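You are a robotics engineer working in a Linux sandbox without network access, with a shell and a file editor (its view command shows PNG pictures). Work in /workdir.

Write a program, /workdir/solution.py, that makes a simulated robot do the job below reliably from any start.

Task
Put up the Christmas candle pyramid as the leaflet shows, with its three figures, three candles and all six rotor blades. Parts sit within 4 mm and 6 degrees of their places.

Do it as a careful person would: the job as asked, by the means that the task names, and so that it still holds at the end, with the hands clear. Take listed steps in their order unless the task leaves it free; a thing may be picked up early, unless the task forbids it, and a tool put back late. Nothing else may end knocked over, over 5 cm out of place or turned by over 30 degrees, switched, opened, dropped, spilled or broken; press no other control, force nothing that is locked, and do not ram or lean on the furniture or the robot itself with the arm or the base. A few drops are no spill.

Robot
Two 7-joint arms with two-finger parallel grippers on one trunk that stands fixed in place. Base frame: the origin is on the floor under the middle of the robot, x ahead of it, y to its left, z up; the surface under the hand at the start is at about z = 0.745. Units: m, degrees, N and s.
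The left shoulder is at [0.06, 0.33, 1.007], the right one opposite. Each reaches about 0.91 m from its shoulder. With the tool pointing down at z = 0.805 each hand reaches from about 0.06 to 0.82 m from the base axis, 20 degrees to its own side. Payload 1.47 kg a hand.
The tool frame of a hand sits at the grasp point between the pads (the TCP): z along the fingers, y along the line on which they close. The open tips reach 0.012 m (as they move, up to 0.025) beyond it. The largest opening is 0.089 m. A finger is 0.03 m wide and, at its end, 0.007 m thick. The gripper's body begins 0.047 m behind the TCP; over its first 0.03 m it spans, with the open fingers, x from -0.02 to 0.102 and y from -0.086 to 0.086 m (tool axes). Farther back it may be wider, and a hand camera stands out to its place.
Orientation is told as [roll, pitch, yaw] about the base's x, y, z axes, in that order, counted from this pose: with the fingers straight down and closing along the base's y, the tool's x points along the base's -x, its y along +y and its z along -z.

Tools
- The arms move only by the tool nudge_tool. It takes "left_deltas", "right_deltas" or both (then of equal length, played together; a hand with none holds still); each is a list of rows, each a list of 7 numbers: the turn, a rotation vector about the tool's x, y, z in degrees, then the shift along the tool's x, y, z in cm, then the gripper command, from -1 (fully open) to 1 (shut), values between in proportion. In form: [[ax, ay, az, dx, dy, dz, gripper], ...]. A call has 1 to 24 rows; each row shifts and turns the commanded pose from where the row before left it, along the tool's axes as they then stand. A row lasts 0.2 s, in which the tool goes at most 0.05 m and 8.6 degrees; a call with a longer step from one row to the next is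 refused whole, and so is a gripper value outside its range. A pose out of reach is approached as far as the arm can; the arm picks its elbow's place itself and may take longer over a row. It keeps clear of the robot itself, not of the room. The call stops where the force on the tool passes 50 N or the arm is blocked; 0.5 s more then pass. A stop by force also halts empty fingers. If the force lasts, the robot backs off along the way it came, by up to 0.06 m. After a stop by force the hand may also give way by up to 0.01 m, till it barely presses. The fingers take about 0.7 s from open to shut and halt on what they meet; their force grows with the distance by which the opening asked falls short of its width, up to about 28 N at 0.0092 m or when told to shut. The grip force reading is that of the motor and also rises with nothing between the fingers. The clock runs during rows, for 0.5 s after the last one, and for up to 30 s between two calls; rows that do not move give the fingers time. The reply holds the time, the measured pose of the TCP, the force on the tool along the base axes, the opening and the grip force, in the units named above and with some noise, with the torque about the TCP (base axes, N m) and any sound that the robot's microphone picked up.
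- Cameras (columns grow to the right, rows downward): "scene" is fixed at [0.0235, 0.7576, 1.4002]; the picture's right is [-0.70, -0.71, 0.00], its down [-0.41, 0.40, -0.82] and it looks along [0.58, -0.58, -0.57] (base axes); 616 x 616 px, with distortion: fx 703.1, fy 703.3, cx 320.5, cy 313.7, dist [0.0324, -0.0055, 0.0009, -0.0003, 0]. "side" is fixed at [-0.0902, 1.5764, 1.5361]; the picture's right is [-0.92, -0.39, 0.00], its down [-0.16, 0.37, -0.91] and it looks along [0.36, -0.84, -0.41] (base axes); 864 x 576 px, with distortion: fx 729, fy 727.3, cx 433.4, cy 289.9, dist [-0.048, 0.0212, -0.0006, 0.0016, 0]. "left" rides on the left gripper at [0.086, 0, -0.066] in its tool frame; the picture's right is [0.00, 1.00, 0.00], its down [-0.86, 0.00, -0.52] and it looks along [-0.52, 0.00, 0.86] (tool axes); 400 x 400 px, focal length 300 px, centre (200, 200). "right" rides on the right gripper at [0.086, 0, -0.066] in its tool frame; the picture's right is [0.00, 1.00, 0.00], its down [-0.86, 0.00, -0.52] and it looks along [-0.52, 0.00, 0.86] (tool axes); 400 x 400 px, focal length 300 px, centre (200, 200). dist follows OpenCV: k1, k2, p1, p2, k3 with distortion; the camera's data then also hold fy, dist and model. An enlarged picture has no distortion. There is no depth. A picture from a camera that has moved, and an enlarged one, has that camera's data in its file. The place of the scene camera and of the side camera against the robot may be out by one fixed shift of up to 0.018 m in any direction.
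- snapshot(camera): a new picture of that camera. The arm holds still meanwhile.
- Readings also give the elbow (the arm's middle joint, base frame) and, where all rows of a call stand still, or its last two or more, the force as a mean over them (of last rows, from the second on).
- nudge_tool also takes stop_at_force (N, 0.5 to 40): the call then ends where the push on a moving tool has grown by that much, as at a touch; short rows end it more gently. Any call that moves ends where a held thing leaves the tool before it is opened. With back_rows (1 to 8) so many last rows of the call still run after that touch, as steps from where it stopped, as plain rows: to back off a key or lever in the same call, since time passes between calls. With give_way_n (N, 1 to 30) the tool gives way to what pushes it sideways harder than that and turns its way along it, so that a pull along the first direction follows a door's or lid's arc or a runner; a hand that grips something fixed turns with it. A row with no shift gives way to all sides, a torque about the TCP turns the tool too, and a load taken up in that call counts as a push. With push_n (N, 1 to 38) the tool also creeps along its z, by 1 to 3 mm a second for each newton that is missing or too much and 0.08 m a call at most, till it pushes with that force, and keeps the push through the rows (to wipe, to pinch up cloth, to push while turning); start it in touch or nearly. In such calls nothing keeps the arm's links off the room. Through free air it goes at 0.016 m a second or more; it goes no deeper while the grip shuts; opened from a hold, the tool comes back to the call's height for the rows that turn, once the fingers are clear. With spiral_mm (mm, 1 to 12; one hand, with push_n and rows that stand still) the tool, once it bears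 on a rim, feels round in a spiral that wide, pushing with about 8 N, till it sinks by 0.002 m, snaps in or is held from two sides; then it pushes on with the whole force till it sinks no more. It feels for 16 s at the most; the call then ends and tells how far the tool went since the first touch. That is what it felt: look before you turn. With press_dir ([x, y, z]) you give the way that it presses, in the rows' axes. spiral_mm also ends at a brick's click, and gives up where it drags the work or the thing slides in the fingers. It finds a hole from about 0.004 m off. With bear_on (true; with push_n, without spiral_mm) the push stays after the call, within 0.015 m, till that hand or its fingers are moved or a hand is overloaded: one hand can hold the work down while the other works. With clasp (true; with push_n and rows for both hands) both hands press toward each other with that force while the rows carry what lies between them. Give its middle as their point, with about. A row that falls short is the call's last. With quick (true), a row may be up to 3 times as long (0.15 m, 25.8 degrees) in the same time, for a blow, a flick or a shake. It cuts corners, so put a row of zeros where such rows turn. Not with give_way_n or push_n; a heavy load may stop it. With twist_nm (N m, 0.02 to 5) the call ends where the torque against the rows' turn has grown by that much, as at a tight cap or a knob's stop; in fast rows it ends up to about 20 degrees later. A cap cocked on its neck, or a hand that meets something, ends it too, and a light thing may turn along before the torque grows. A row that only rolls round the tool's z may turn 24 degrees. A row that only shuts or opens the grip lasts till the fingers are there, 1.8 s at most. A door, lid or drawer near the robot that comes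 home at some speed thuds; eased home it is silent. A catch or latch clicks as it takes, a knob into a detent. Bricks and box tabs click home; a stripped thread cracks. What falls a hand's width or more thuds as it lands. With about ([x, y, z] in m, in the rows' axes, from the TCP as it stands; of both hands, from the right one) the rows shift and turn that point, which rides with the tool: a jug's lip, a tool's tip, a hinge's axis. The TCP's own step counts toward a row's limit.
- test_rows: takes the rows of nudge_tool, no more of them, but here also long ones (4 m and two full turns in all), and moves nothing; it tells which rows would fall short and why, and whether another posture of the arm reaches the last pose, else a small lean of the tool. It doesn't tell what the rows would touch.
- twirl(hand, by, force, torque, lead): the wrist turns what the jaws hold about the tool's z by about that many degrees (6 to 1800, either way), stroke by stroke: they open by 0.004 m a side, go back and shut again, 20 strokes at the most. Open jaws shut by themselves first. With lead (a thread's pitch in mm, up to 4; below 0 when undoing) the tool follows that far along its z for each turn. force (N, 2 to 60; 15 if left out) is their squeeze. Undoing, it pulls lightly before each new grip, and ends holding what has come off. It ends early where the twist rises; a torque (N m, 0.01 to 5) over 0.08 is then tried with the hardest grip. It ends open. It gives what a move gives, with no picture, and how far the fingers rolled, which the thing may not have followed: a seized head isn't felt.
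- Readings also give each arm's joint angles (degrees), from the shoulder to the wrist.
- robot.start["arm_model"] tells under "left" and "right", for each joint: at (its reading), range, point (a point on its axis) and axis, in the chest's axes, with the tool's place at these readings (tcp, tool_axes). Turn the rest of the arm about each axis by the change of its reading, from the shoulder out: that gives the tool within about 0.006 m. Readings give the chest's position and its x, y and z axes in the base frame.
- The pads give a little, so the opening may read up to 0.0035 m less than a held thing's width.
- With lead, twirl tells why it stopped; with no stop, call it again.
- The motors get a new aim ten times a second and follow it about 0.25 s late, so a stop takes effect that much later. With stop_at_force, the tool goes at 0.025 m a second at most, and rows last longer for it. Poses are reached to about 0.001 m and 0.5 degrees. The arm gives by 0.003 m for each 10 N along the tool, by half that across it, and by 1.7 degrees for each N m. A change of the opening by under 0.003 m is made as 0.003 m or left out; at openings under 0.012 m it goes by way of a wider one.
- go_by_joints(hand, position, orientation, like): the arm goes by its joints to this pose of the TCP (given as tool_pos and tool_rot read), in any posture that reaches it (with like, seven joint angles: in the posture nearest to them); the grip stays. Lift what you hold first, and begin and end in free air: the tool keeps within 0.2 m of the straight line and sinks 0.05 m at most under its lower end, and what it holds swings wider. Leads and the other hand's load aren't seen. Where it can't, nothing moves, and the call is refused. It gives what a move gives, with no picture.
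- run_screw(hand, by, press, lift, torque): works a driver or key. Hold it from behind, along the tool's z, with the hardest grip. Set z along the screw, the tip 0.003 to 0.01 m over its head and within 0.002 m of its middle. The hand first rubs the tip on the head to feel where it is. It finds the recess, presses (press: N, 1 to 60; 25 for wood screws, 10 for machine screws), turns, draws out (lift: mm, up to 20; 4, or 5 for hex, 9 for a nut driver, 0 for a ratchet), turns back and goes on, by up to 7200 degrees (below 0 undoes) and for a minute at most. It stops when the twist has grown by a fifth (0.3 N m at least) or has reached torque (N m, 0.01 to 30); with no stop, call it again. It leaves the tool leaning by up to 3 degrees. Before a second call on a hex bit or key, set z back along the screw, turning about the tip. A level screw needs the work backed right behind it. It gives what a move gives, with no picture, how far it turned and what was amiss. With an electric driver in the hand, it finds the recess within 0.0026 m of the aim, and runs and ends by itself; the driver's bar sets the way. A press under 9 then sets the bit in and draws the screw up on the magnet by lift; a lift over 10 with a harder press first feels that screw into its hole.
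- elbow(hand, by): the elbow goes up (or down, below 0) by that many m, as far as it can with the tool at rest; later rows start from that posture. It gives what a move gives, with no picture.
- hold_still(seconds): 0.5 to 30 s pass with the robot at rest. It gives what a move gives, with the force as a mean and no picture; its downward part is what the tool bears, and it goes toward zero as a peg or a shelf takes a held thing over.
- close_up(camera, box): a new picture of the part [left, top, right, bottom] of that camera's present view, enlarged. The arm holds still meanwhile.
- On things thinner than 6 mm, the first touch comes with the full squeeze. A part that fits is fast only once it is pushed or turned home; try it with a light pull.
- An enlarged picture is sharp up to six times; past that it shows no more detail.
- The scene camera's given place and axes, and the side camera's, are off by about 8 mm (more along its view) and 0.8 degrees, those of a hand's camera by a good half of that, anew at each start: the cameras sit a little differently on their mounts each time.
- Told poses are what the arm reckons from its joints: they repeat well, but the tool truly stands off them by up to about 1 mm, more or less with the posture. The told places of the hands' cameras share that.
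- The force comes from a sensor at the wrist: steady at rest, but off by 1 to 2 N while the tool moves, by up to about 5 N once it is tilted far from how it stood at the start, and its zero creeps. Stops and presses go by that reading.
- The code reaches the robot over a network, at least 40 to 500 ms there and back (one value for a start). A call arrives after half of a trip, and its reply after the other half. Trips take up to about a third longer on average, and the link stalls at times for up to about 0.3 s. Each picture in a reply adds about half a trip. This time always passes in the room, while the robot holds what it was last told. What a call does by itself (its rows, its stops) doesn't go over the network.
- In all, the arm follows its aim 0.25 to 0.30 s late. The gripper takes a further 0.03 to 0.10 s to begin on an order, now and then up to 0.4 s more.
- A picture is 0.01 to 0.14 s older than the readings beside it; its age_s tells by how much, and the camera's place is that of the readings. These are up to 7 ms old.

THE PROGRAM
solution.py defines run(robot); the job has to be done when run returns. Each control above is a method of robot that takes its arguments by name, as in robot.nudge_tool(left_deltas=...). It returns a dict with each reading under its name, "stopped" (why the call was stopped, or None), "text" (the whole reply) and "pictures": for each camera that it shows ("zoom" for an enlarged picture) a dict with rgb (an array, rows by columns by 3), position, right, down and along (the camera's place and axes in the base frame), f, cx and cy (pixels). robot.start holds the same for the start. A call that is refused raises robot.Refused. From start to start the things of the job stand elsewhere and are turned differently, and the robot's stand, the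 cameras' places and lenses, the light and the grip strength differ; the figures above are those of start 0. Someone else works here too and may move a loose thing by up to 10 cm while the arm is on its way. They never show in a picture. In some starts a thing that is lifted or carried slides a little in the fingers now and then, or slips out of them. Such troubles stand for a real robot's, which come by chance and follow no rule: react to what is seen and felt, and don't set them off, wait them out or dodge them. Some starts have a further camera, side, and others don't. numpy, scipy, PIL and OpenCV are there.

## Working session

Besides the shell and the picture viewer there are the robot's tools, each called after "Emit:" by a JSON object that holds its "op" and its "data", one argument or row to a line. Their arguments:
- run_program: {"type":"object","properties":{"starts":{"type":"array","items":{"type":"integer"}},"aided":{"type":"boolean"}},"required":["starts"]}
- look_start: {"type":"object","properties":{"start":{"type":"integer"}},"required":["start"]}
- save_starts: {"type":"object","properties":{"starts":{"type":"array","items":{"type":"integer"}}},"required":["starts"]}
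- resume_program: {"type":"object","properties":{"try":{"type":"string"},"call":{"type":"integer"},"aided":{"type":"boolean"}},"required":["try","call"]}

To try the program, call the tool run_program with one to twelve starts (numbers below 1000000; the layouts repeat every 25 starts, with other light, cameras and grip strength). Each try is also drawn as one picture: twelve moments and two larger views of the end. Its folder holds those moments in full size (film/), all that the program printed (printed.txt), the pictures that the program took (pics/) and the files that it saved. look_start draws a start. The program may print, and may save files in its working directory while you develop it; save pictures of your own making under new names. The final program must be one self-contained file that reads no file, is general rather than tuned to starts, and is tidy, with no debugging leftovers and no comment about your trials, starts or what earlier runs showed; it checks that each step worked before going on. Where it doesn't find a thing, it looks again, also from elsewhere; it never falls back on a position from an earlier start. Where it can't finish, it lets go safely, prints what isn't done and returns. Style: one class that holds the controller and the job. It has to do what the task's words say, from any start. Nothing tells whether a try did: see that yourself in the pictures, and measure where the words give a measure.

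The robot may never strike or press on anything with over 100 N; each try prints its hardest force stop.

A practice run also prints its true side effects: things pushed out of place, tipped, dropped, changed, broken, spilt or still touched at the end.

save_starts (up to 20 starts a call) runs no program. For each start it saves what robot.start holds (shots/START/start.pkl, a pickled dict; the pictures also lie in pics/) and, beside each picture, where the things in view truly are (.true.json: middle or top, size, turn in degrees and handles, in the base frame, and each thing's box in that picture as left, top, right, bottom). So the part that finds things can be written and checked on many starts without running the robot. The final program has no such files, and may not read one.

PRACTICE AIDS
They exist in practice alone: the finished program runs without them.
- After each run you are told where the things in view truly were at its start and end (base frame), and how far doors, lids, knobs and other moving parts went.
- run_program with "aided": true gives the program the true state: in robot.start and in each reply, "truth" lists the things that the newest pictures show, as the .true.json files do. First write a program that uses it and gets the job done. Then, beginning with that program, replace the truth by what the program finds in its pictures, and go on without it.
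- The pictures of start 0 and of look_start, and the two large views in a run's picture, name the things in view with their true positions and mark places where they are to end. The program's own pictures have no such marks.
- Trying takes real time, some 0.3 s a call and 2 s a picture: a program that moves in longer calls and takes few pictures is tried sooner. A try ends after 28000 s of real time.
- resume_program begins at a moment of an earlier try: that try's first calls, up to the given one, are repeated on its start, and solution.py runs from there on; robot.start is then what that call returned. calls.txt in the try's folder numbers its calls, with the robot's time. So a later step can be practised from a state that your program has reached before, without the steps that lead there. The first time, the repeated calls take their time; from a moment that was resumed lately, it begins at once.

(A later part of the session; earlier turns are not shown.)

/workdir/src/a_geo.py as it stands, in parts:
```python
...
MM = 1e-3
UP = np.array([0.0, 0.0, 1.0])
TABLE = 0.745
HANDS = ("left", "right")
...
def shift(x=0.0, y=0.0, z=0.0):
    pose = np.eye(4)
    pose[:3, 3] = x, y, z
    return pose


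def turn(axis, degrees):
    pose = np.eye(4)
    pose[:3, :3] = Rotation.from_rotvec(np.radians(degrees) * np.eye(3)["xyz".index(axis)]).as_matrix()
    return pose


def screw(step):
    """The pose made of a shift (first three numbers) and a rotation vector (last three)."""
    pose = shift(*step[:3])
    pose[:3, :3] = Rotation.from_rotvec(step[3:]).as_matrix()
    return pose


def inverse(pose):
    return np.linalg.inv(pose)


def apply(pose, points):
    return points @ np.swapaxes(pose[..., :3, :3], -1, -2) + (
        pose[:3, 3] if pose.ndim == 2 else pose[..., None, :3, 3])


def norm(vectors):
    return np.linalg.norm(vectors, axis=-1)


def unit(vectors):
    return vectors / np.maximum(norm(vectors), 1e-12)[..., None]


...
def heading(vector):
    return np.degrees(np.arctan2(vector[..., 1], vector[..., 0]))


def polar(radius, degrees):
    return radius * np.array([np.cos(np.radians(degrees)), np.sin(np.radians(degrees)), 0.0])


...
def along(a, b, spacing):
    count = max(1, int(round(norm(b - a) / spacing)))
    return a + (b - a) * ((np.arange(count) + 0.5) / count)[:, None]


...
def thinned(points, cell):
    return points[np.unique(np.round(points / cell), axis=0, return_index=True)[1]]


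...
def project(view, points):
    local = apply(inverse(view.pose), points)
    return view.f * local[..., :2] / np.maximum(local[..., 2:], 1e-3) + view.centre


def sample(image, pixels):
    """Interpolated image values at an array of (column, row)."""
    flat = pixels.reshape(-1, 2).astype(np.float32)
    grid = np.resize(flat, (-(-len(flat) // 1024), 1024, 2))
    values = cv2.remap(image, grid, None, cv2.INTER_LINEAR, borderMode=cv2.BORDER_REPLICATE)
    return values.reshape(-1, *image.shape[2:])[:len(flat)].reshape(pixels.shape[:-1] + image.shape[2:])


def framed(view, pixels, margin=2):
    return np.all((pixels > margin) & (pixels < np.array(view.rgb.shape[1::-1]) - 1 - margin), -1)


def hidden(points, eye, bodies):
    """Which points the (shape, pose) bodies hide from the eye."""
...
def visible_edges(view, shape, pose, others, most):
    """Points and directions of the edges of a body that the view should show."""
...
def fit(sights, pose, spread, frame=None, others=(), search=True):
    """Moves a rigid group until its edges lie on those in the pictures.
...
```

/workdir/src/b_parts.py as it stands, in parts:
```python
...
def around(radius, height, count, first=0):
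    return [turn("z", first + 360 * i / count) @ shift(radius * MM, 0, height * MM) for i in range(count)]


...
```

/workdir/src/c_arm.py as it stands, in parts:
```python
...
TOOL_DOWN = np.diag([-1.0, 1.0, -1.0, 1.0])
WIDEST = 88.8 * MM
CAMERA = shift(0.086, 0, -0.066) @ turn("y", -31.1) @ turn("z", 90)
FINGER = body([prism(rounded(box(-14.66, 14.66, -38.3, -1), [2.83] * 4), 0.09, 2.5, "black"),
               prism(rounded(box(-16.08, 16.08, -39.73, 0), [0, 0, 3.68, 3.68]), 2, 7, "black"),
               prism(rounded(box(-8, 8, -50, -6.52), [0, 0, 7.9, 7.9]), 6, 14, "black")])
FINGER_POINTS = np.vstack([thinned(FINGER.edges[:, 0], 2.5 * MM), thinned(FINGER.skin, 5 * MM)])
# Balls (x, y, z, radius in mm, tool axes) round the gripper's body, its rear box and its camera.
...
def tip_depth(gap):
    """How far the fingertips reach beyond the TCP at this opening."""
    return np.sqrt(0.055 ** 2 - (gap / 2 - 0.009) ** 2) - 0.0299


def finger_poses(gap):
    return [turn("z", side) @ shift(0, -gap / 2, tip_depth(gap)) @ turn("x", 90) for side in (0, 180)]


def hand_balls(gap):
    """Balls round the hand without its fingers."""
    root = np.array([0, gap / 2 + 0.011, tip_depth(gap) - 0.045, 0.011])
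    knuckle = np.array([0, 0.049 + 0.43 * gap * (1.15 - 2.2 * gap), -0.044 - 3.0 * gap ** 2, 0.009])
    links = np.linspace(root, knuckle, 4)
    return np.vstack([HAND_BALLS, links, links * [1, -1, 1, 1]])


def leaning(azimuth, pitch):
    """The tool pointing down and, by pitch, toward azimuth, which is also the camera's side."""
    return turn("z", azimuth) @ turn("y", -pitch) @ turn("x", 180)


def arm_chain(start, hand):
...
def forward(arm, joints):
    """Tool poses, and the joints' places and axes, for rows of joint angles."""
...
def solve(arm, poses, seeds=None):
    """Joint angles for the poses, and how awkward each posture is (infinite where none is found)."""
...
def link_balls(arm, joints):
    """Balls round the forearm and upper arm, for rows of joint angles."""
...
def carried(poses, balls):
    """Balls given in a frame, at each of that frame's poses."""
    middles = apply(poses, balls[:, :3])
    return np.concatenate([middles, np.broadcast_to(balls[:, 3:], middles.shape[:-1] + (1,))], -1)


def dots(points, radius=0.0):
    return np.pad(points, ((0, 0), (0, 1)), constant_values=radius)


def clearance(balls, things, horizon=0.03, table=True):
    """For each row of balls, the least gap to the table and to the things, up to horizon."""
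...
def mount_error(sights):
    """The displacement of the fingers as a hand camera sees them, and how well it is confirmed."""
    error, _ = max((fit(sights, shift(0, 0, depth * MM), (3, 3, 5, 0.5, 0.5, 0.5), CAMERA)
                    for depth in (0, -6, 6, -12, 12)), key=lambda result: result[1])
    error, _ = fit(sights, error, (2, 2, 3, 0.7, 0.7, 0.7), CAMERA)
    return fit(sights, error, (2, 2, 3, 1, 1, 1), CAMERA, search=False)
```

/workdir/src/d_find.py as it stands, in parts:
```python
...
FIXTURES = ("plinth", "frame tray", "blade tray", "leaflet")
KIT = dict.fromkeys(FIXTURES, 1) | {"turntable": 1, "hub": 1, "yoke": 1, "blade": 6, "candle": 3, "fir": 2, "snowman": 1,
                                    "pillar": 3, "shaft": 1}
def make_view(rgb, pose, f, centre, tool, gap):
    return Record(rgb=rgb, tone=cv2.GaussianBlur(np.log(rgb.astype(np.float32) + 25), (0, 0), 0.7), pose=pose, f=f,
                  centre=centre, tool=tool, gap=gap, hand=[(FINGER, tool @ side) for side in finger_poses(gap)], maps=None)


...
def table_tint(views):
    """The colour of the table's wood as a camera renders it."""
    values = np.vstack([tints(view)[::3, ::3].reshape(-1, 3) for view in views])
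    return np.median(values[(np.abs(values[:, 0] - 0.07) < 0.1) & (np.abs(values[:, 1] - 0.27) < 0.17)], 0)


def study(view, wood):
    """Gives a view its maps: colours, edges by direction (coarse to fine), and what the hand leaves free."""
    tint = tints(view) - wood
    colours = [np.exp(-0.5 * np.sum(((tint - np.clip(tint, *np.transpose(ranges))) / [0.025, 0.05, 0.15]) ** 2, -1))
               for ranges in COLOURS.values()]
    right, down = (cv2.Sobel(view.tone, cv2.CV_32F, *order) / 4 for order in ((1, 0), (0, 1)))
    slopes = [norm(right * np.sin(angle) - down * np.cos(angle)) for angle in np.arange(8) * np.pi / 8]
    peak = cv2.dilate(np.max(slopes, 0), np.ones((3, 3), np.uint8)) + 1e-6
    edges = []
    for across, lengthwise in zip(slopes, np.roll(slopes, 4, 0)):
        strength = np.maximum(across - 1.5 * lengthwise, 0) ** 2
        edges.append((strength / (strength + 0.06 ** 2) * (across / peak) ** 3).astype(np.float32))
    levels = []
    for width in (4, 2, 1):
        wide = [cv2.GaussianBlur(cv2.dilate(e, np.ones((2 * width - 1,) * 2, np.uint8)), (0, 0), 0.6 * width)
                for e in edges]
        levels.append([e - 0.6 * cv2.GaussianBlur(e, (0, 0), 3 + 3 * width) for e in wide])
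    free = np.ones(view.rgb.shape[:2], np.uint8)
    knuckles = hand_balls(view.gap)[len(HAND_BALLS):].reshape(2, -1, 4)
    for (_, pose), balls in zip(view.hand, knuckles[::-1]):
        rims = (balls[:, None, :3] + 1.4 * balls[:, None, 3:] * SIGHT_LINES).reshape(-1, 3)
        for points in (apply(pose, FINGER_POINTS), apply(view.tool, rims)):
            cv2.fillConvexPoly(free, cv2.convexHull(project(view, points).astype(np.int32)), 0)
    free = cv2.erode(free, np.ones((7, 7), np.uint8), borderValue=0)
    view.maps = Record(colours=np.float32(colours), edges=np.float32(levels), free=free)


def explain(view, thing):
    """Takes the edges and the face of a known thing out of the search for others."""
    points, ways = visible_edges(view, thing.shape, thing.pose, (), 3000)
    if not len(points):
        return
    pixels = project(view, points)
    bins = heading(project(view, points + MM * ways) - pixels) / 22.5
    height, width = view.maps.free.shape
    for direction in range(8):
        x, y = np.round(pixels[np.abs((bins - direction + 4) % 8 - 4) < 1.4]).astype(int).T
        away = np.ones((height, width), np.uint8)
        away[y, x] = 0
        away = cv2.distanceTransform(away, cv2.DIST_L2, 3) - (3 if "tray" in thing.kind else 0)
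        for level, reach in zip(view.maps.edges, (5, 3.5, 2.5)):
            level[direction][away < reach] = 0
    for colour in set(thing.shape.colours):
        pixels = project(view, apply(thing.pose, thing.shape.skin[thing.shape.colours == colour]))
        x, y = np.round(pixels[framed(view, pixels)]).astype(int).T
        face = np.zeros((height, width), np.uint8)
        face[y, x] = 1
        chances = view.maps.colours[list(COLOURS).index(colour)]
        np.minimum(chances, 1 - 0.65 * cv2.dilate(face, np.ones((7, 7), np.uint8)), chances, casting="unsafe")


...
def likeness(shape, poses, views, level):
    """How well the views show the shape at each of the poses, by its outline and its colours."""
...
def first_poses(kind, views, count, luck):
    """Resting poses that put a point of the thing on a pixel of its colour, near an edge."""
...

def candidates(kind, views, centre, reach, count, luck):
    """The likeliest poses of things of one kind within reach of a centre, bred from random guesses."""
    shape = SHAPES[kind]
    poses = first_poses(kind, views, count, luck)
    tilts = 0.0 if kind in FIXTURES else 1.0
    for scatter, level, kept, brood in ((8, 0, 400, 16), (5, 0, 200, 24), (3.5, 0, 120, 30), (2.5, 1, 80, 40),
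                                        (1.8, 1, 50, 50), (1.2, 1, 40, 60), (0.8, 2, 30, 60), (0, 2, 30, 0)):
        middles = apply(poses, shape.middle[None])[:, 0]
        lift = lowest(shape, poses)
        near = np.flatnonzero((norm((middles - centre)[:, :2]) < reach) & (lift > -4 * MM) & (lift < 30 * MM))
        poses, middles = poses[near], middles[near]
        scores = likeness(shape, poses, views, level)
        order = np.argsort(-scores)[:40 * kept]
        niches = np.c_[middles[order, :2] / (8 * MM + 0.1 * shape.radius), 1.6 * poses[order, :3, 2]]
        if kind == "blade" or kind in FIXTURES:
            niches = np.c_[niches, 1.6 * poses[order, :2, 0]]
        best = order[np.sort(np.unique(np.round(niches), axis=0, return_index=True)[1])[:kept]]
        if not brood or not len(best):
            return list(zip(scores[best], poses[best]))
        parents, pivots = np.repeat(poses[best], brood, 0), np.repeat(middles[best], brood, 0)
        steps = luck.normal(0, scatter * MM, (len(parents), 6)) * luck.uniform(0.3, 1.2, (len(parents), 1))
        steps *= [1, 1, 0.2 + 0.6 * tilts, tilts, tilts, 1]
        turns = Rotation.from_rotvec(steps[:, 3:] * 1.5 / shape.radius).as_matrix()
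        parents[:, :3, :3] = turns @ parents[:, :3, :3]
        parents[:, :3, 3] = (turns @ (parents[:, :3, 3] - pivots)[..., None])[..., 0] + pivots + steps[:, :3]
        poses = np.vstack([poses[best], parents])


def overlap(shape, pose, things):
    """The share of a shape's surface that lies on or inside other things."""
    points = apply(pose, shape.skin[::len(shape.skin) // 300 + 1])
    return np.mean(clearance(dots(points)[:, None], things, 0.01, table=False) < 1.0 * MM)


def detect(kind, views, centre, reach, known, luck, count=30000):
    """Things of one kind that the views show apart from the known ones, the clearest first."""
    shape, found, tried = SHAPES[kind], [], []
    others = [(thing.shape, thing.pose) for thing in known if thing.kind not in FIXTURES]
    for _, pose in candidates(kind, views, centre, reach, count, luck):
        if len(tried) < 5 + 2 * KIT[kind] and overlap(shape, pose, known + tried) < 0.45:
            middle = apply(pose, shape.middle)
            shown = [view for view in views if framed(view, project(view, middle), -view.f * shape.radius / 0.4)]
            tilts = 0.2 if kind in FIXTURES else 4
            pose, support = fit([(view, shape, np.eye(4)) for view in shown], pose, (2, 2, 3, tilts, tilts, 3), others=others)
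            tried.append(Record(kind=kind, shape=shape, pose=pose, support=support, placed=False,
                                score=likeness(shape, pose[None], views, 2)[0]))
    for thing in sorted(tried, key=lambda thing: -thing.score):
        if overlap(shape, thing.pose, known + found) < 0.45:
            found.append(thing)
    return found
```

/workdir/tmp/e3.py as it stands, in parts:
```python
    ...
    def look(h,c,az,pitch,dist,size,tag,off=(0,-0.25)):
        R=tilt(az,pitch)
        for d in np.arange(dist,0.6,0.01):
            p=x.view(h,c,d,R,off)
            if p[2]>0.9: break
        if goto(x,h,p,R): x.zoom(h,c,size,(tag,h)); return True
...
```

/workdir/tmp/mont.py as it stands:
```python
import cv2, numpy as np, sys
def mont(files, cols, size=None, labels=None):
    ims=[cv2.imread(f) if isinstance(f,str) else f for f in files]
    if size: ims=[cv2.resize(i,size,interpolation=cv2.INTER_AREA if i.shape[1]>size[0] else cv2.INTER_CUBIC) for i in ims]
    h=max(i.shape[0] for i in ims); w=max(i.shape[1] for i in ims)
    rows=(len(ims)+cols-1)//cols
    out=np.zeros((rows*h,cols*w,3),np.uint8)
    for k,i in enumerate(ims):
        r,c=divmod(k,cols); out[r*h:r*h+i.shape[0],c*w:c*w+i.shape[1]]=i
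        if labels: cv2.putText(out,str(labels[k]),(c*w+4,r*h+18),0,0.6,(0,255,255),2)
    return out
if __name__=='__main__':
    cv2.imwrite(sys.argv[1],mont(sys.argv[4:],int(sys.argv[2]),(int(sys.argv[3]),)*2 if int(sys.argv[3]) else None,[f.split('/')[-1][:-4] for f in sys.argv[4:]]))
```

View /workdir/tmp/det33.png

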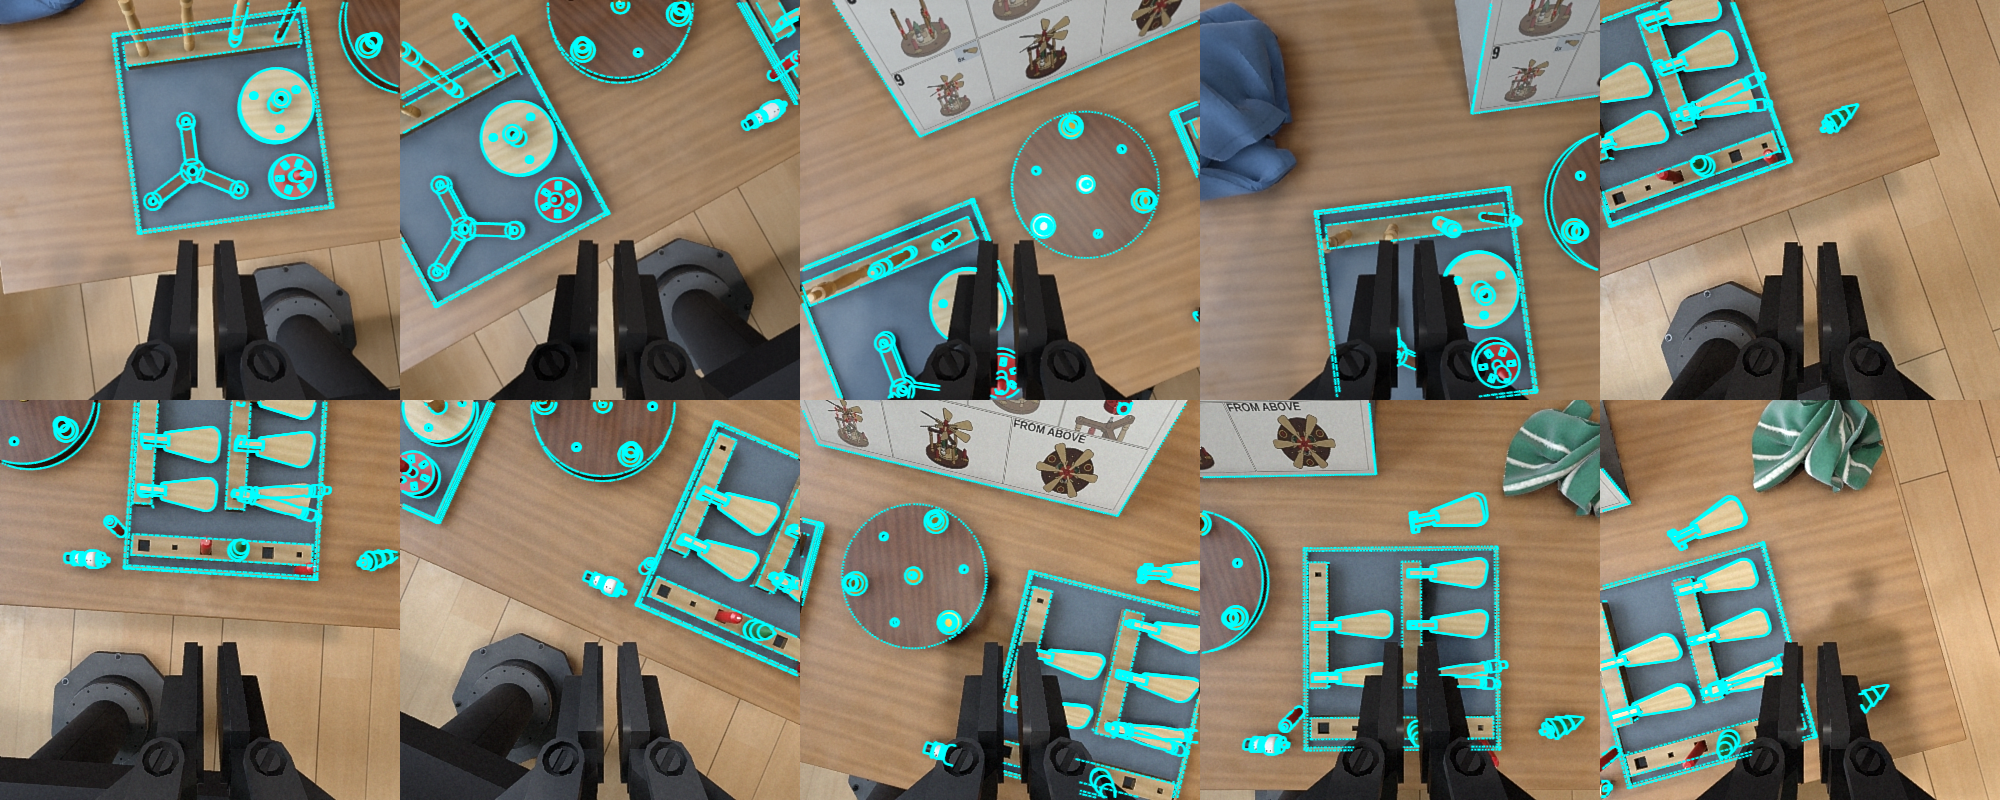

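```bash
cd /workdir; python3 - <<'E'
s=open('src/d_find.py').read()
s=s.replace('''    points, ways = visible_edges(view, thing.shape, thing.pose, (), 3000)
    if not len(points):
        return
''','''    if thing.kind == "leaflet":
        blank(view.maps.free, view, apply(thing.pose, thing.shape.edges[:, 0]))
    points, ways = visible_edges(view, thing.shape, thing.pose, (), 3000)
''')
s=s.replace('''            cv2.fillConvexPoly(free, cv2.convexHull(project(view, points).astype(np.int32)), 0)
''','''            blank(free, view, points)
''')
s=s.replace('''def study(view, wood):''','''def blank(mask, view, points):
    """Clears the part of a mask that the points enclose."""
    points = points[apply(inverse(view.pose), points)[:, 2] > 0.01]
    if len(points):
        cv2.fillConvexPoly(mask, cv2.convexHull(project(view, points).astype(np.int32)), 0)


def study(view, wood):''')
a=s.index('def detect(')
s=s[:a]+'''def detect(kind, views, centre, reach, known, luck):
    """Things of one kind that the views show apart from the known ones, the clearest first."""
    shape, found, tried = SHAPES[kind], [], []
    others = [(thing.shape, thing.pose) for thing in known if thing.kind not in FIXTURES]
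    tilts = 0.2 if kind in FIXTURES else 4
    for _, pose in candidates(kind, views, centre, reach, luck):
        if len(tried) < 3 + 2 * KIT[kind] and overlap(shape, pose, known + tried) < 0.45:
            shown = [view for view in views
                     if framed(view, project(view, apply(pose, shape.middle)), -view.f * shape.radius / 0.4)]
            pose, support = fit([(view, shape, np.eye(4)) for view in shown], pose, (2, 2, 3, tilts, tilts, 3), others=others)
            tried.append(Record(kind=kind, shape=shape, pose=pose, parent=None, seat=None, failures=0,
                                merit=support * likeness(shape, pose[None], views, 2)[0]))
    for thing in sorted(tried, key=lambda thing: -thing.merit):
        if overlap(shape, thing.pose, known + found) < 0.45:
            found.append(thing)
    return found
'''
s=s.replace('''def candidates(kind, views, centre, reach, count, luck):''','''def candidates(kind, views, centre, reach, luck):''')
s=s.replace("poses = first_poses(kind, views, count, luck)","poses = first_poses(kind, views, 30000, luck)")
open('src/d_find.py','w').write(s)
s=open('src/a_geo.py').read()
s=s.replace('''    flat = pixels.reshape(-1, 2).astype(np.float32)
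''','''    flat = pixels.reshape(-1, 2).astype(np.float32)
''')
open('src/a_geo.py','w').write(s)
s=open('src/c_arm.py').read()
s=s.replace('''FINGER_POINTS = np.vstack([thinned(FINGER.edges[:, 0], 2.5 * MM), thinned(FINGER.skin, 5 * MM)])''','''FINGER_POINTS = thinned(np.vstack([FINGER.edges[:, 0], thinned(FINGER.skin, 6 * MM)]), 3 * MM)''')
s=s.replace('''def leaning(azimuth, pitch):''','''def whole_hand(gap):
    """Dots on the fingers, and balls with a margin round the rest of the hand."""
    return np.vstack([dots(apply(pose, FINGER_POINTS)) for pose in finger_poses(gap)] + [hand_balls(gap) + [0, 0, 0, 2 * MM]])


def leaning(azimuth, pitch):''')
open('src/c_arm.py','w').write(s)
E
cat > src/d_grip.py <<'E'


# ---------------------------------------------------------------- grips and seats

ORDER = (("turntable",), ("snowman", "fir"), ("candle",), ("pillar",), ("shaft",), ("yoke",), ("hub",), ("blade",))
# What takes each part, the places on it, and how far the part slides in.
SEATS = {
    "turntable": ("plinth", around(0, 18, 1), 9 * MM), "fir": ("turntable", around(32, 3, 3), 8 * MM),
    "snowman": ("turntable", around(32, 3, 3), 8 * MM), "candle": ("plinth", around(77, 18, 3), 13 * MM),
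    "pillar": ("plinth", around(66, 6, 3, 60), 10 * MM), "shaft": ("turntable", around(0, 14, 1), 20 * MM),
    "yoke": ("plinth", around(0, 123, 1, 60), 32 * MM), "hub": ("shaft", around(0, 113, 1), 10 * MM),
    "blade": ("hub", around(18, 14, 6), 11 * MM)}
TIP = tip_depth(0.014)
BACK_OFF = shift(0, 0, -0.045)


def rod_grips(low, high, width):
    """Grips across a round part whose pads cover it from low to high (mm)."""
    grips = []
    for pitch, margin, aside in product(range(-60, 91, 10), (6, 3), (0, 5)):
        across, lengthwise = (high - low) / 2 * np.abs(polar(1, pitch)[1::-1])
        if across + aside < 13.5 and (pitch or not aside):
            pose = (shift(0, 0, (low + high) / 2 * MM) @ leaning(0, pitch)
                    @ shift(np.sign(pitch) * aside * MM, 0, (lengthwise + margin) * MM - TIP))
            grips.append(Record(pose=pose, width=width * MM,
                                cost=((pitch - 25) / 50) ** 2 + 0.4 * (margin < 6) + 0.02 * aside))
    return grips


def bar_grips(first, last, height, width, places, floors):
    """Grips with the pads' lower corners on the sides of a bar that runs along x (mm)."""
    face = MM * np.array(list(product(np.arange(first, last), [0], np.arange(0.5, height))))
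    grips = []
    for azimuth, pitch, x, z in product((0, 180), (-25, -15, 5, 15, 25, 35, 45, 55), places, floors):
        pose = shift(x * MM, 0, z * MM) @ leaning(azimuth, pitch) @ shift(np.sign(pitch) * 16 * MM, 0, -TIP)
        local = apply(inverse(pose), face)
        area = np.sum((np.abs(local[:, 0]) < 14.6 * MM) & (local[:, 2] < TIP - MM))
        if area > 30:
            grips.append(Record(pose=pose, width=width * MM, cost=60 / area + ((pitch - 30) / 60) ** 2))
    return grips


def usable(kind, grips):
    """The grips in which only the pads touch the part."""
    part = [Record(shape=SHAPES[kind], pose=np.eye(4))]
    balls = carried(np.array([grip.pose for grip in grips]), whole_hand(grips[0].width + 3 * MM))
    return [grip for grip, gap in zip(grips, clearance(balls, part, table=False)) if gap > 1.1 * MM]


GRIPS = {kind: usable(kind, grips) for kind, grips in {
    "turntable": rod_grips(19, 33, 22), "fir": rod_grips(16, 29, 25), "snowman": rod_grips(17, 27, 23),
    "candle": rod_grips(32, 49, 14), "pillar": rod_grips(97, 117, 14), "shaft": rod_grips(94, 112, 10),
    "hub": rod_grips(29, 38, 15.8), "yoke": bar_grips(15, 55, 8, 15.6, (22, 28, 34, 40, 46), (1.5,)),
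    "blade": bar_grips(-4, 23, 10.3, 8.8, range(-4, 23, 3), (-2, 1.5, 4))}.items()}


def spins(kind):
    """Turns about a part's own axis after which it looks, or serves, the same."""
    return np.array(around(0, 0, {"blade": 1, "yoke": 3}.get(kind, 24)))


def levelled(pose):
    """The pose of a round part, spun about its axis until its y is level."""
    return pose @ turn("z", heading(pose[2, :2]))
E
cat > src/e_job.py <<'E'


# ---------------------------------------------------------------- the controller and the job

class Setback(Exception):
    """A step failed in a way that a fresh look and another try may mend."""


class PyramidBuilder:
    def __init__(self, robot):
        self.robot = robot
        self.state = robot.start
        self.arms = {hand: arm_chain(robot.start, hand) for hand in HANDS}
        self.opening = dict.fromkeys(HANDS, WIDEST)
        self.mount_error = dict.fromkeys(HANDS, np.eye(4))
        self.wood = {}
        self.held = dict.fromkeys(HANDS)
        self.parked = dict.fromkeys(HANDS, False)
        self.things = []
        self.luck = np.random.default_rng(0)
        scene = robot.start["pictures"]["scene"]
        eye, sight = np.array(scene["position"]), np.array(scene["along"])
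        self.bench = turn("z", heading(eye + sight * (TABLE - eye[2]) / sight[2])) @ shift(0.65, 0, TABLE)

    # ------------------------------------------------------------ readings

    def tool(self, hand):
        pose = shift(*self.state[hand + "_tool_pos"])
        pose[:3, :3] = Rotation.from_euler("xyz", self.state[hand + "_tool_rot"], degrees=True).as_matrix()
        return pose @ TOOL_DOWN

    def joints(self, hand):
        return np.radians(self.state[hand + "_joint angles"])

    def gap(self, hand):
        return self.state[hand + "_finger_gap"]

    def force(self, hand):
        return np.array(self.state[hand + "_ft_force"])

    # ------------------------------------------------------------ what is where

    def all_of(self, *kinds):
        return [thing for thing in self.things if thing.kind in kinds]

    def obstacles(self, *but):
        return [thing for thing in self.things if all(thing is not other for other in (*self.held.values(), *but))]

    def children(self, parent):
        return [thing for thing in self.things if thing.parent is parent]

    def relocate(self, thing, pose):
        """Notes a thing's new pose; what is mounted on it goes along."""
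        for child in self.children(thing):
            self.relocate(child, pose @ inverse(thing.pose) @ child.pose)
        thing.pose = pose

    def forget(self, thing):
        for child in self.children(thing):
            self.forget(child)
        self.things = [other for other in self.things if other is not thing]

    def missing(self):
        return [kind for kind, count in KIT.items() if len(self.all_of(kind)) < count]

    # ------------------------------------------------------------ moving

    def nudge(self, hand, rows, **options):
        grip = 1 - 2 * self.opening[hand] / WIDEST
        rows = [[*map(float, row), float(np.clip(grip, -1, 1))] for row in rows]
        self.state = self.robot.nudge_tool(**{hand + "_deltas": rows}, **options)
        self.check_load(hand)

    def check_load(self, hand):
        load = self.held[hand]
        if load and self.gap(hand) < 0.5 * load.width:
            self.held[hand] = None
            self.forget(load)
            raise Setback(f"the {load.kind} slipped out of the fingers")

    def set_jaws(self, hand, opening):
        self.opening[hand] = opening
        self.nudge(hand, np.zeros((1, 6)))

    def glide(self, hand, goal, step=10 * MM, touch=None):
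        """Moves the tool along a straight line; False if something stopped it."""
        change, self.parked[hand] = inverse(self.tool(hand)) @ goal, False
        twist = Rotation.from_matrix(change[:3, :3]).as_rotvec()
        count = int(max(norm(change[:3, 3]) / step, np.degrees(norm(twist)) / 4)) + 1
        rows = [np.r_[np.degrees(twist), 100 * Rotation.from_rotvec(-twist * i / count).apply(change[:3, 3])] / count
                for i in range(count)]
        for first in range(0, count, 24):
            self.nudge(hand, rows[first:first + 24], **({"stop_at_force": touch} if touch else {}))
            if self.state["stopped"]:
                return False
        return True

    def swing(self, hand, joints):
        pose, self.parked[hand] = forward(self.arms[hand], joints[None])[0][0], False
        angles = Rotation.from_matrix((pose @ TOOL_DOWN)[:3, :3]).as_euler("xyz", degrees=True)
        try:
            self.state = self.robot.go_by_joints(hand=hand, position=pose[:3, 3].tolist(), orientation=angles.tolist(),
                                                 like=np.degrees(joints).tolist())
        except self.robot.Refused as refusal:
            raise Setback(f"the {hand} arm could not take its way") from refusal
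        self.check_load(hand)
        if self.state["stopped"]:
            raise Setback(f"the {hand} arm was stopped on its way")

    def arm_balls(self, hand, joints):
        """Balls round an arm, its fingers and what it holds, for rows of joint angles."""
        balls, load = whole_hand(self.gap(hand)), self.held[hand]
        if load:
            balls = np.vstack([balls, dots(apply(load.in_hand, thinned(load.shape.skin, 5 * MM)))])
        return np.hstack([carried(forward(self.arms[hand], joints)[0], balls), link_balls(self.arms[hand], joints)])

    def room(self, hand, joints):
        """How far the arm stays from everything else, for rows of joint angles."""
        other = HANDS[hand == "left"]
        mine = self.arm_balls(hand, joints)
        theirs = self.arm_balls(other, self.joints(other)[None])[0]
        big, theirs = mine[:, mine[0, :, 3] > 15 * MM], theirs[theirs[:, 3] > 15 * MM]
        apart = norm(big[:, :, None, :3] - theirs[:, :3]) - big[:, :, None, 3] - theirs[:, 3]
        return np.minimum(clearance(mine, self.obstacles()), apart.min((1, 2)) - 0.04)

    def is_free(self, hand, path, margin):
        """Whether a run of postures keeps the margin, or gains on it from ends that have less."""
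        room, tools = self.room(hand, path), forward(self.arms[hand], path)[0][:, :3, 3]
        return np.all(room >= np.min([np.full(len(path), margin), room[0] - 2 * MM + 0.1 * norm(tools - tools[0]),
                                      room[-1] - 2 * MM + 0.1 * norm(tools - tools[-1])], 0))

    def raised(self, hand, joints, height):
        """A posture like this one with the tool at least that high, drawn in if need be."""
        pose = forward(self.arms[hand], joints[None])[0][0]
        rise = height - pose[2, 3]
        if rise < 5 * MM:
            return joints
        inward = polar(1, heading(self.arms[hand].points[0] - pose[:3, 3]))
        poses = [shift(*(rise * UP + back * inward)) @ pose for back in (0, 0.03, 0.08, -0.05)]
        found, strain = solve(self.arms[hand], np.array(poses), joints)
        return found[np.argmax(np.isfinite(strain))] if np.isfinite(strain).any() else joints

    def route(self, hand, goal):
        """The lowest free way by the joints to the goal posture, as a list of postures, or None."""
        start = self.joints(hand)
        floor = forward(self.arms[hand], np.array([start, goal]))[0][:, 2, 3].min()
        for rise in (0, 0.03, 0.06, 0.09, 0.13, 0.18, 0.24, 0.32):
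            stops = [start, self.raised(hand, start, floor + rise), self.raised(hand, goal, floor + rise), goal]
            stops = [start] + [b for a, b in zip(stops, stops[1:]) if np.abs(b - a).max() > 1e-6]
            path = np.vstack([start] + [np.linspace(a, b, 3 + int(np.abs(b - a).max() / 0.02))
                                        for a, b in zip(stops, stops[1:])])
            if self.is_free(hand, path, 0.025):
                return stops
        return None

    def travel(self, hand, goal):
        """Goes to a posture in short hops; False, without moving, if no way is free."""
        stops = self.route(hand, goal)
        if stops is None:
            return False
        for a, b in zip(stops, stops[1:]):
            hops = int(np.max(np.abs(b - a) / np.radians([30, 30, 30, 40, 50, 40, 60]))) + 1
            for joints in np.linspace(a, b, hops + 1)[1:]:
                self.swing(hand, joints)
        return True

    def go_to(self, hand, poses):
        """Goes to the first of the poses to which there is a free way; False if there is none."""
        joints, strain = solve(self.arms[hand], np.array(poses))
        joints = joints[np.isfinite(strain)]
        free = joints[self.room(hand, joints) > 0.015] if len(joints) else []
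        return any(self.travel(hand, goal) for goal in free[:4])

    def move(self, hand, pose):
        """Goes to a pose: straight if it is near and the line is free, else by the joints."""
        tool = self.tool(hand)
        step = np.r_[(inverse(tool) @ pose)[:3, 3], Rotation.from_matrix((inverse(tool) @ pose)[:3, :3]).as_rotvec()]
        if norm(step[:3]) < 0.15 and norm(step[3:]) < 0.3:
            line = [tool @ screw(step * share) for share in np.linspace(0, 1, 3 + int(norm(step[:3]) / (6 * MM)))]
            path, strain = solve(self.arms[hand], np.array(line), self.joints(hand))
            if np.isfinite(strain).all() and self.is_free(hand, path, 6 * MM):
                if not self.glide(hand, pose, 15 * MM):
                    raise Setback(f"the {hand} arm was stopped on its way")
                return
        joints, strain = solve(self.arms[hand], pose)
        if not (np.isfinite(strain[0]) and self.travel(hand, joints[0])):
            raise Setback(f"the {hand} arm found no free way")

    def park(self, hand):
        shoulder = self.arms[hand].points[0]
        outward = np.sign(shoulder[1])
        self.parked[hand] = self.go_to(hand, [
            shift(*(shoulder + polar(0.38, outward * side) + 0.1 * UP)) @ leaning(outward * side, 15)
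            for side in (25, 40, 10)])

    def clear_for(self, hand):
        other = HANDS[hand == "left"]
        if not self.parked[other]:
            self.park(other)

    # ------------------------------------------------------------ looking

    def camera(self, hand, tool):
        return Record(pose=tool @ inverse(self.mount_error[hand]) @ CAMERA, f=300, centre=200)

    def picture(self, hand, points=None):
        """A view from a hand's camera, enlarged on the given points if there are any."""
        tool = self.tool(hand)
        if points is None:
            shot = self.robot.snapshot(camera=hand)["pictures"][hand]
        else:
            pixels = np.clip(project(self.camera(hand, tool), points), 0, 400)
            size = int(np.clip(np.ptp(pixels, axis=0).max() + 24, 68, 400))
            left, top = np.clip((pixels.min(0) + pixels.max(0) - size) / 2, 0, 400 - size).astype(int).tolist()
            shot = self.robot.close_up(camera=hand, box=[left, top, left + size, top + size])["pictures"]["zoom"]
        told = shift(*shot["position"])
        told[:3, :3] = Rotation.from_matrix(np.transpose([shot["right"], shot["down"], shot["along"]])).as_matrix()
        view = make_view(np.asarray(shot["rgb"]), tool @ inverse(self.mount_error[hand]) @ inverse(tool) @ told,
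                         shot["f"], np.array([shot["cx"], shot["cy"]]) - 0.5, tool, self.gap(hand))
        view.side = hand
        if self.held[hand]:
            view.hand.append((self.held[hand].shape, tool @ self.held[hand].in_hand))
        return view

    def calibrate(self, hand):
        """Finds how the camera really sits on its mount, from pictures of the hand's own fingers."""
        self.mount_error[hand], sights = np.eye(4), []
        for opening in (WIDEST, 0.03):
            self.set_jaws(hand, opening)
            self.nudge(hand, np.zeros((2, 6)))
            for pose in finger_poses(self.gap(hand)):
                corners = MM * np.array(list(product((-19, 19), (-40, 3), (-2, 14))))
                view = self.picture(hand, apply(self.tool(hand) @ pose, corners))
                view.pose, view.hand = inverse(view.tool) @ view.pose, []
                sights.append((view, FINGER, pose))
        self.mount_error[hand], support = mount_error(sights)
        return support

    def viewpoints(self, hand, target, distance, slant, side):
        """Tool poses from which the camera shows the target clear of the fingers, the handiest first."""
        natural = heading(target - self.arms[hand].points[0])
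        sight = apply(CAMERA, distance * unit(np.array([0, -0.2, 1])))
        return [shift(*target) @ leaning(natural + side + more_side, 32 + slant + more_slant) @ shift(*-sight)
                for more_slant, more_side in sorted(product((0, -10, 10, -20, 20, -30), (0, 25, -25, 50, -50)),
                                                    key=lambda change: 2 * abs(change[0]) + abs(change[1]))]

    def survey(self, shots):
        """Wide views, each of a (target, distance, slant, side), taken by the nearer hand."""
        views = []
        for hand in sorted(HANDS, key=self.parked.get):
            mine = [shot for shot in shots if (shot[0][1] > 0) == (hand == "left")]
            if mine:
                self.clear_for(hand)
                self.set_jaws(hand, 0.006)
            while mine:
                shot = mine.pop(np.argmin([norm(shot[0] - self.tool(hand)[:3, 3]) for shot in mine]))
                if self.go_to(hand, self.viewpoints(hand, *shot)):
                    views.append(self.picture(hand))
        return views

    def prepare(self, views):
        """Readies views for a search, with the known things taken out of them."""
        for view in views:
            if view.side not in self.wood:
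                self.wood[view.side] = table_tint([other for other in views if other.side == view.side])
            study(view, self.wood[view.side])
            for thing in self.things:
                explain(view, thing)
        return views

    def confirm(self, guess):
        """The thing as two close views show it, or None if it is not there."""
        middle = apply(guess.pose, guess.shape.middle)
        views = self.prepare(self.survey([(middle, 0.16 + guess.shape.radius, 25, side) for side in (35, -35)]))
        found = detect(guess.kind, views, middle, 0.04, self.things, self.luck) if views else []
        return found[0] if found and found[0].merit > 0.13 else None

    def recognise(self, kinds, views, centre, reach):
        """Adds the missing things of these kinds that the views show; doubtful ones get a closer look."""
        for kind, doubts in product(kinds, (0, 0, 2, 2)):
            if kind not in self.missing() or not views:
                continue
            for guess in detect(kind, views, centre, reach, self.things, self.luck):
                if kind not in self.missing() or overlap(guess.shape, guess.pose, self.things) > 0.45:
                    continue
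                thing = guess if guess.merit > 0.16 else None
                if not thing and doubts and guess.merit > 0.04:
                    thing, doubts = self.confirm(guess), doubts - 1
                elif not thing:
                    break
                if thing:
                    self.things.append(thing)
                for view in views:
                    explain(view, thing or guess)

    def take_stock(self):
        """Looks over the whole bench for whatever is not accounted for."""
        jitter = self.luck.uniform(-0.04, 0.04, 2) * bool(self.things)
        spots = [apply(self.bench, np.r_[jitter + spot, 0]) for spot in product((-0.11, 0.13), (-0.42, -0.24, -0.06, 0.12, 0.32))]
        views = self.prepare(self.survey([(spot, 0.42, 0, 0) for spot in spots]))
        self.recognise(FIXTURES, views, self.bench[:3, 3], 0.65)
        shots = [(apply(tray.pose, np.array([0.08, 0, 0.04])), 0.3, 30, side)
                 for tray in self.all_of("frame tray") for side in (30, -30)]
        shots += [(apply(tray.pose, np.array([x, y, 0.02])), 0.3, 20, side) for tray in self.all_of("blade tray")
                  for x, y, side in ((-0.11, 0.1, -50), (-0.11, -0.1, 50), (0.1, 0, 0))]
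        views += self.prepare(self.survey(shots))
        self.recognise(KIT, views, self.bench[:3, 3], 0.65)

    def surroundings(self, *but):
        return [(thing.shape, thing.pose) for thing in self.obstacles(*but)]

    def outlooks(self, hand, base, points, seen):
        """Two tool poses near base, turned like it, that show the points well: a far one, then a near one."""
        level = unit(np.cross(base[:3, 1], UP)), unit(np.cross(UP, np.cross(base[:3, 1], UP)))
        steps = np.array([MM * (a * level[0] + b * level[1] + c * UP)
                          for a, b, c in product((-40, -20, 0, 20, 40), (-45, -22, 0, 22, 45), (0, 25, 60))])
        poses = np.array([shift(*step) @ base for step in steps])
        joints, strain = solve(self.arms[hand], poses)
        good = np.flatnonzero(np.isfinite(strain))
        good = good[self.room(hand, joints[good]) > 8 * MM] if len(good) else good
        if len(good) < 2:
            raise Setback("there is no place to look from")
        mine = [(FINGER, pose) for pose in finger_poses(self.gap(hand))]
        mine += [(load.shape, load.in_hand) for load in [self.held[hand]] if load]
        others, worth = [other for other in self.surroundings(*seen) if other[0].radius < 0.1], []
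        for pose in poses[good]:
            camera = self.camera(hand, pose)
            shown = np.all(np.abs(project(camera, points) - [200, 175]) < [185, 160], 1)
            worth.append(np.mean(shown & ~hidden(points, camera.pose[:3, 3], others + [(s, pose @ p) for s, p in mine])))
        steps, poses, worth = steps[good], poses[good], np.array(worth)
        near = np.argmax(worth - 5 * norm(steps))
        sight = unit(points.mean(0) - self.camera(hand, poses[near]).pose[:3, 3])
        far = np.argmax(worth + 12 * np.minimum(norm(np.cross(steps - steps[near], sight)), 0.04) + 2 * steps[:, 2])
        return poses[far], poses[near]

    # ------------------------------------------------------------ planning

    def free_seats(self, kind):
        """The open places for a part of this kind: what takes it, and the place's number."""
        parent = self.all_of(SEATS[kind][0])[0]
        taken = [child.seat for child in self.children(parent)]
        return parent, [seat for seat in SEATS[kind][1] if not any(np.allclose(seat, other) for other in taken)]

    def postures(self, hand, tools, rise):
        """Joint angles for tool poses, and the worst strain there, backed off and lifted by rise."""
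        joints, strain = solve(self.arms[hand], tools)
        for others in (tools @ BACK_OFF, shift(0, 0, rise) @ tools):
            live = np.isfinite(strain)
            strain[live] = np.maximum(strain[live], solve(self.arms[hand], others[live], joints[live])[1])
        return joints, strain

    def crowding(self, hand, tools, joints, opening, rise, obstacles):
        """A cost for how near the hand comes to things on its way in and up; infinite if it would touch."""
        gaps = clearance(link_balls(self.arms[hand], joints), obstacles) - 8 * MM
        ways = [tools @ shift(0, 0, -back * MM) for back in (0, 8, 18, 30, 45)]
        for poses in ways + [shift(0, 0, rise * share) @ tools for share in (0.3, 0.6, 1)]:
            live = gaps > MM
            if live.any():
                gaps[live] = np.minimum(gaps[live], clearance(carried(poses[live], whole_hand(opening)), obstacles, 12 * MM))
        return np.where(gaps > MM, 1.5 * np.exp(-np.maximum(gaps - MM, 0) / (3 * MM)), np.inf)

    def plan(self, thing, goals, rise):
        """The handiest way to take a thing and bring it to one of the goal poses with one grip, or None."""
        grips, turns = GRIPS[thing.kind], spins(thing.kind)
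        start = thing.pose if len(turns) < 24 else levelled(thing.pose)
        ends = np.array([goal @ spin for goal in goals for spin in turns])
        obstacles, options, best = self.obstacles(thing), [], Record(cost=np.inf)
        for hand in HANDS:
            sides = []
            for poses, lift in ((start @ turns, LIFT), (ends, rise)):
                tools = poses @ np.array([grip.pose for grip in grips])[:, None]
                joints, strain = self.postures(hand, tools.reshape(-1, 4, 4), lift)
                sides.append(zip(tools, joints.reshape(len(grips), -1, 7), strain.reshape(len(grips), -1)))
            options += [(grip.cost + pick[2].min() + place[2].min(), hand, grip, pick, place)
                        for grip, pick, place in zip(grips, *sides)]
        for bound, hand, grip, *sides in sorted(options, key=lambda option: option[0]):
            if bound + 0.1 >= best.cost:
                break
            choices, cost = [], grip.cost
            for (tools, joints, strain), lift in zip(sides, (LIFT, rise)):
                live = np.flatnonzero(strain < best.cost - cost)
                if len(live):
                    costs = strain[live] + self.crowding(hand, tools[live], joints[live], grip.width + 2 * SLACK, lift, obstacles)
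                    choices.append(live[np.argmin(costs)])
                cost += costs.min() if len(live) else np.inf
            if cost < best.cost:
                best = Record(cost=cost, hand=hand, thing=thing, width=grip.width, goal=choices[1] // len(turns),
                              grip=inverse(thing.pose) @ sides[0][0][choices[0]], tool=sides[1][0][choices[1]])
        return best if np.isfinite(best.cost) else None

    # ------------------------------------------------------------ taking and placing

    def take(self, plan):
        """Looks closely at a thing, grips it and lifts it."""
        hand, thing = plan.hand, plan.thing
        self.clear_for(hand)
        self.set_jaws(hand, plan.width + 2 * SLACK)
        points = thinned(thing.shape.skin, thing.shape.radius / 3)
        far, near = self.outlooks(hand, thing.pose @ plan.grip @ BACK_OFF, apply(thing.pose, points), [thing])
        views = []
        for pose, zoom in ((far, False), (near, True)):
            self.move(hand, pose)
            views.append(self.picture(hand, apply(thing.pose, thing.shape.skin) if zoom else None))
            pose, support = fit([(view, thing.shape, np.eye(4)) for view in views], thing.pose, (2, 2, 2, 3, 3, 3),
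                                others=self.surroundings(thing))
            if support < 0.4:
                self.forget(thing)
                raise Setback(f"the {thing.kind} is not where it was")
            thing.pose = pose
        goal = thing.pose @ plan.grip
        self.move(hand, goal @ shift(0, 0, -0.035))
        self.glide(hand, goal @ shift(0, 0, -0.012), 5 * MM, touch=5)
        if self.state["stopped"] or not self.glide(hand, goal, 3 * MM, touch=5):
            self.glide(hand, goal @ BACK_OFF)
            raise Setback(f"the fingers met something on their way to the {thing.kind}")
        thing.in_hand, thing.width = inverse(self.tool(hand)) @ thing.pose, plan.width
        self.set_jaws(hand, 0)
        if abs(self.gap(hand) - plan.width + MM) > 3 * MM:
            self.set_jaws(hand, plan.width + 2 * SLACK)
            self.glide(hand, goal @ BACK_OFF)
            self.forget(thing)
            raise Setback(f"the fingers did not close on the {thing.kind}")
        thing.in_hand[1, 3] -= apply(thing.in_hand, apply(plan.grip, np.array([0, 0, TIP - 0.01])))[1]
        self.held[hand] = thing
        self.glide(hand, shift(0, 0, LIFT) @ self.tool(hand), 3 * MM, touch=15)

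    def check_grip(self, hand, spread):
        """Measures how the held part sits in the fingers."""
        load = self.held[hand]
        view = self.picture(hand, apply(self.tool(hand) @ load.in_hand, load.shape.skin))
        view.hand.pop()
        pose, support = fit([(view, load.shape, np.eye(4))], view.tool @ load.in_hand, spread,
                            view.tool @ shift(0, 0, TIP - 0.012))
        load.in_hand = inverse(view.tool) @ pose
        return support

    def seated(self, plan, parent, seat):
        """The tool pose, turned as planned, that puts the held part in its seat."""
        load, place = self.held[plan.hand], parent.pose @ seat
        spin = heading((inverse(place) @ plan.tool @ load.in_hand)[:2, 0])
        step = {"blade": 360, "yoke": 120}.get(load.kind, 1e-3)
        return place @ turn("z", step * round(spin / step)) @ inverse(load.in_hand)

    def place(self, plan, parent, seat):
        hand, thing = plan.hand, plan.thing
        depth = SEATS[thing.kind][2]
        self.check_grip(hand, (1, 0.5, 1, 1, 3, 1))
        group = [parent] + [child for child in self.children(parent) if child.kind == {"yoke": "pillar", "blade": "blade"}.get(thing.kind)]
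        mouth = np.array([pose[:3, 3] for pose in around(8, depth / MM, 8)]) if thing.kind != "yoke" else apply(thing.pose * 0 + np.eye(4), np.array([p[:3, 3] for p in around(66, 10, 3)] + [[0, 0, depth]]))
        hover = shift(0, 0, depth + 12 * MM) @ self.seated(plan, parent, seat)
        views = []
        for pose, zoom in zip(self.outlooks(hand, hover, apply(parent.pose @ seat, mouth), group), (False, True)):
            self.move(hand, pose)
            views.append(self.picture(hand, apply(parent.pose @ seat, mouth * [3.5, 3.5, 1]) if zoom else None))
            sights = [(view, member.shape, inverse(parent.pose) @ member.pose) for view in views for member in group]
            spread = {"plinth": (2, 2, 1.5, 0.3, 0.3, 1), "turntable": (2, 2, 1.5, 0.5, 0.5, 5), "shaft": (2, 2, 1.5, 1, 1, 1), "hub": (2, 2, 1.5, 2, 2, 5)}[parent.kind]
            pose, support = fit(sights, parent.pose, spread, others=self.surroundings(parent))
            if support < 0.4:
                raise Setback(f"the {parent.kind} is not where it was")
            self.relocate(parent, pose)
        self.move(hand, shift(0, 0, depth + 8 * MM) @ self.seated(plan, parent, seat))
        self.check_grip(hand, (1, 0.5, 1, 1, 2, 1))
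        goal = self.seated(plan, parent, seat)
        self.glide(hand, shift(0, 0, depth + 3 * MM) @ goal, 2 * MM, touch=4)
        self.insert(hand, goal, depth)
        self.held[hand], thing.parent, thing.seat = None, parent, seat
        thing.pose = goal @ thing.in_hand
        self.set_jaws(hand, plan.width + 2 * SLACK)
        self.glide(hand, self.tool(hand) @ BACK_OFF, 5 * MM, touch=5)
        view = self.picture(hand, apply(thing.pose, thing.shape.skin))
        fit([(view, thing.shape, np.eye(4))], thing.pose, (1, 1, 1, 2, 2, 2), others=self.surroundings(thing))

    def insert(self, hand, goal, depth):
        self.glide(hand, shift(0, 0, -2 * MM) @ goal, MM, touch=4)

    def install(self, kinds):
        """Puts one more part of these kinds in its place."""
        plans = []
        for thing in self.all_of(*kinds):
            if not thing.parent:
                parent, seats = self.free_seats(thing.kind)
                plans.append(self.plan(thing, [parent.pose @ seat for seat in seats], SEATS[thing.kind][2] + 0.02))
        plan = min(filter(None, plans), key=lambda plan: plan.cost, default=None)
        if not plan:
            raise Setback("no plan")
        self.take(plan)
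        self.place(plan, parent, seats[plan.goal])

    def get_ready(self):
        for hand in HANDS:
            self.glide(hand, shift(0, 0, max(0, 1.08 - self.tool(hand)[2, 3])) @ self.tool(hand), 0.04)
        for hand in HANDS:
            self.park(hand)
        for hand, outward in (("right", -1), ("left", 1)):
            self.clear_for(hand)
            for side in (10, 25, -5):
                self.go_to(hand, [shift(0.58, outward * 0.2, 1.05) @ leaning(-outward * side, 48)])
                if self.calibrate(hand) > 0.62:
                    break
E
sed -i 's/^BACK_OFF = shift(0, 0, -0.045)/BACK_OFF = shift(0, 0, -0.045)\nLIFT = 0.03\nSLACK = 4 * MM/' src/d_grip.py
cat > tmp/t1.py <<'E'
import time; t0=time.time()
exec(open('tmp/o.py').read()); print(time.time()-t0, len(FINGER_POINTS), {k:len(g) for k,g in GRIPS.items()})
E
python3 tmp/t1.py
```

```text
2.678044080734253 260 {'turntable': 28, 'fir': 62, 'snowman': 62, 'candle': 60, 'pillar': 52, 'shaft': 58, 'hub': 62, 'yoke': 29, 'blade': 158}
```

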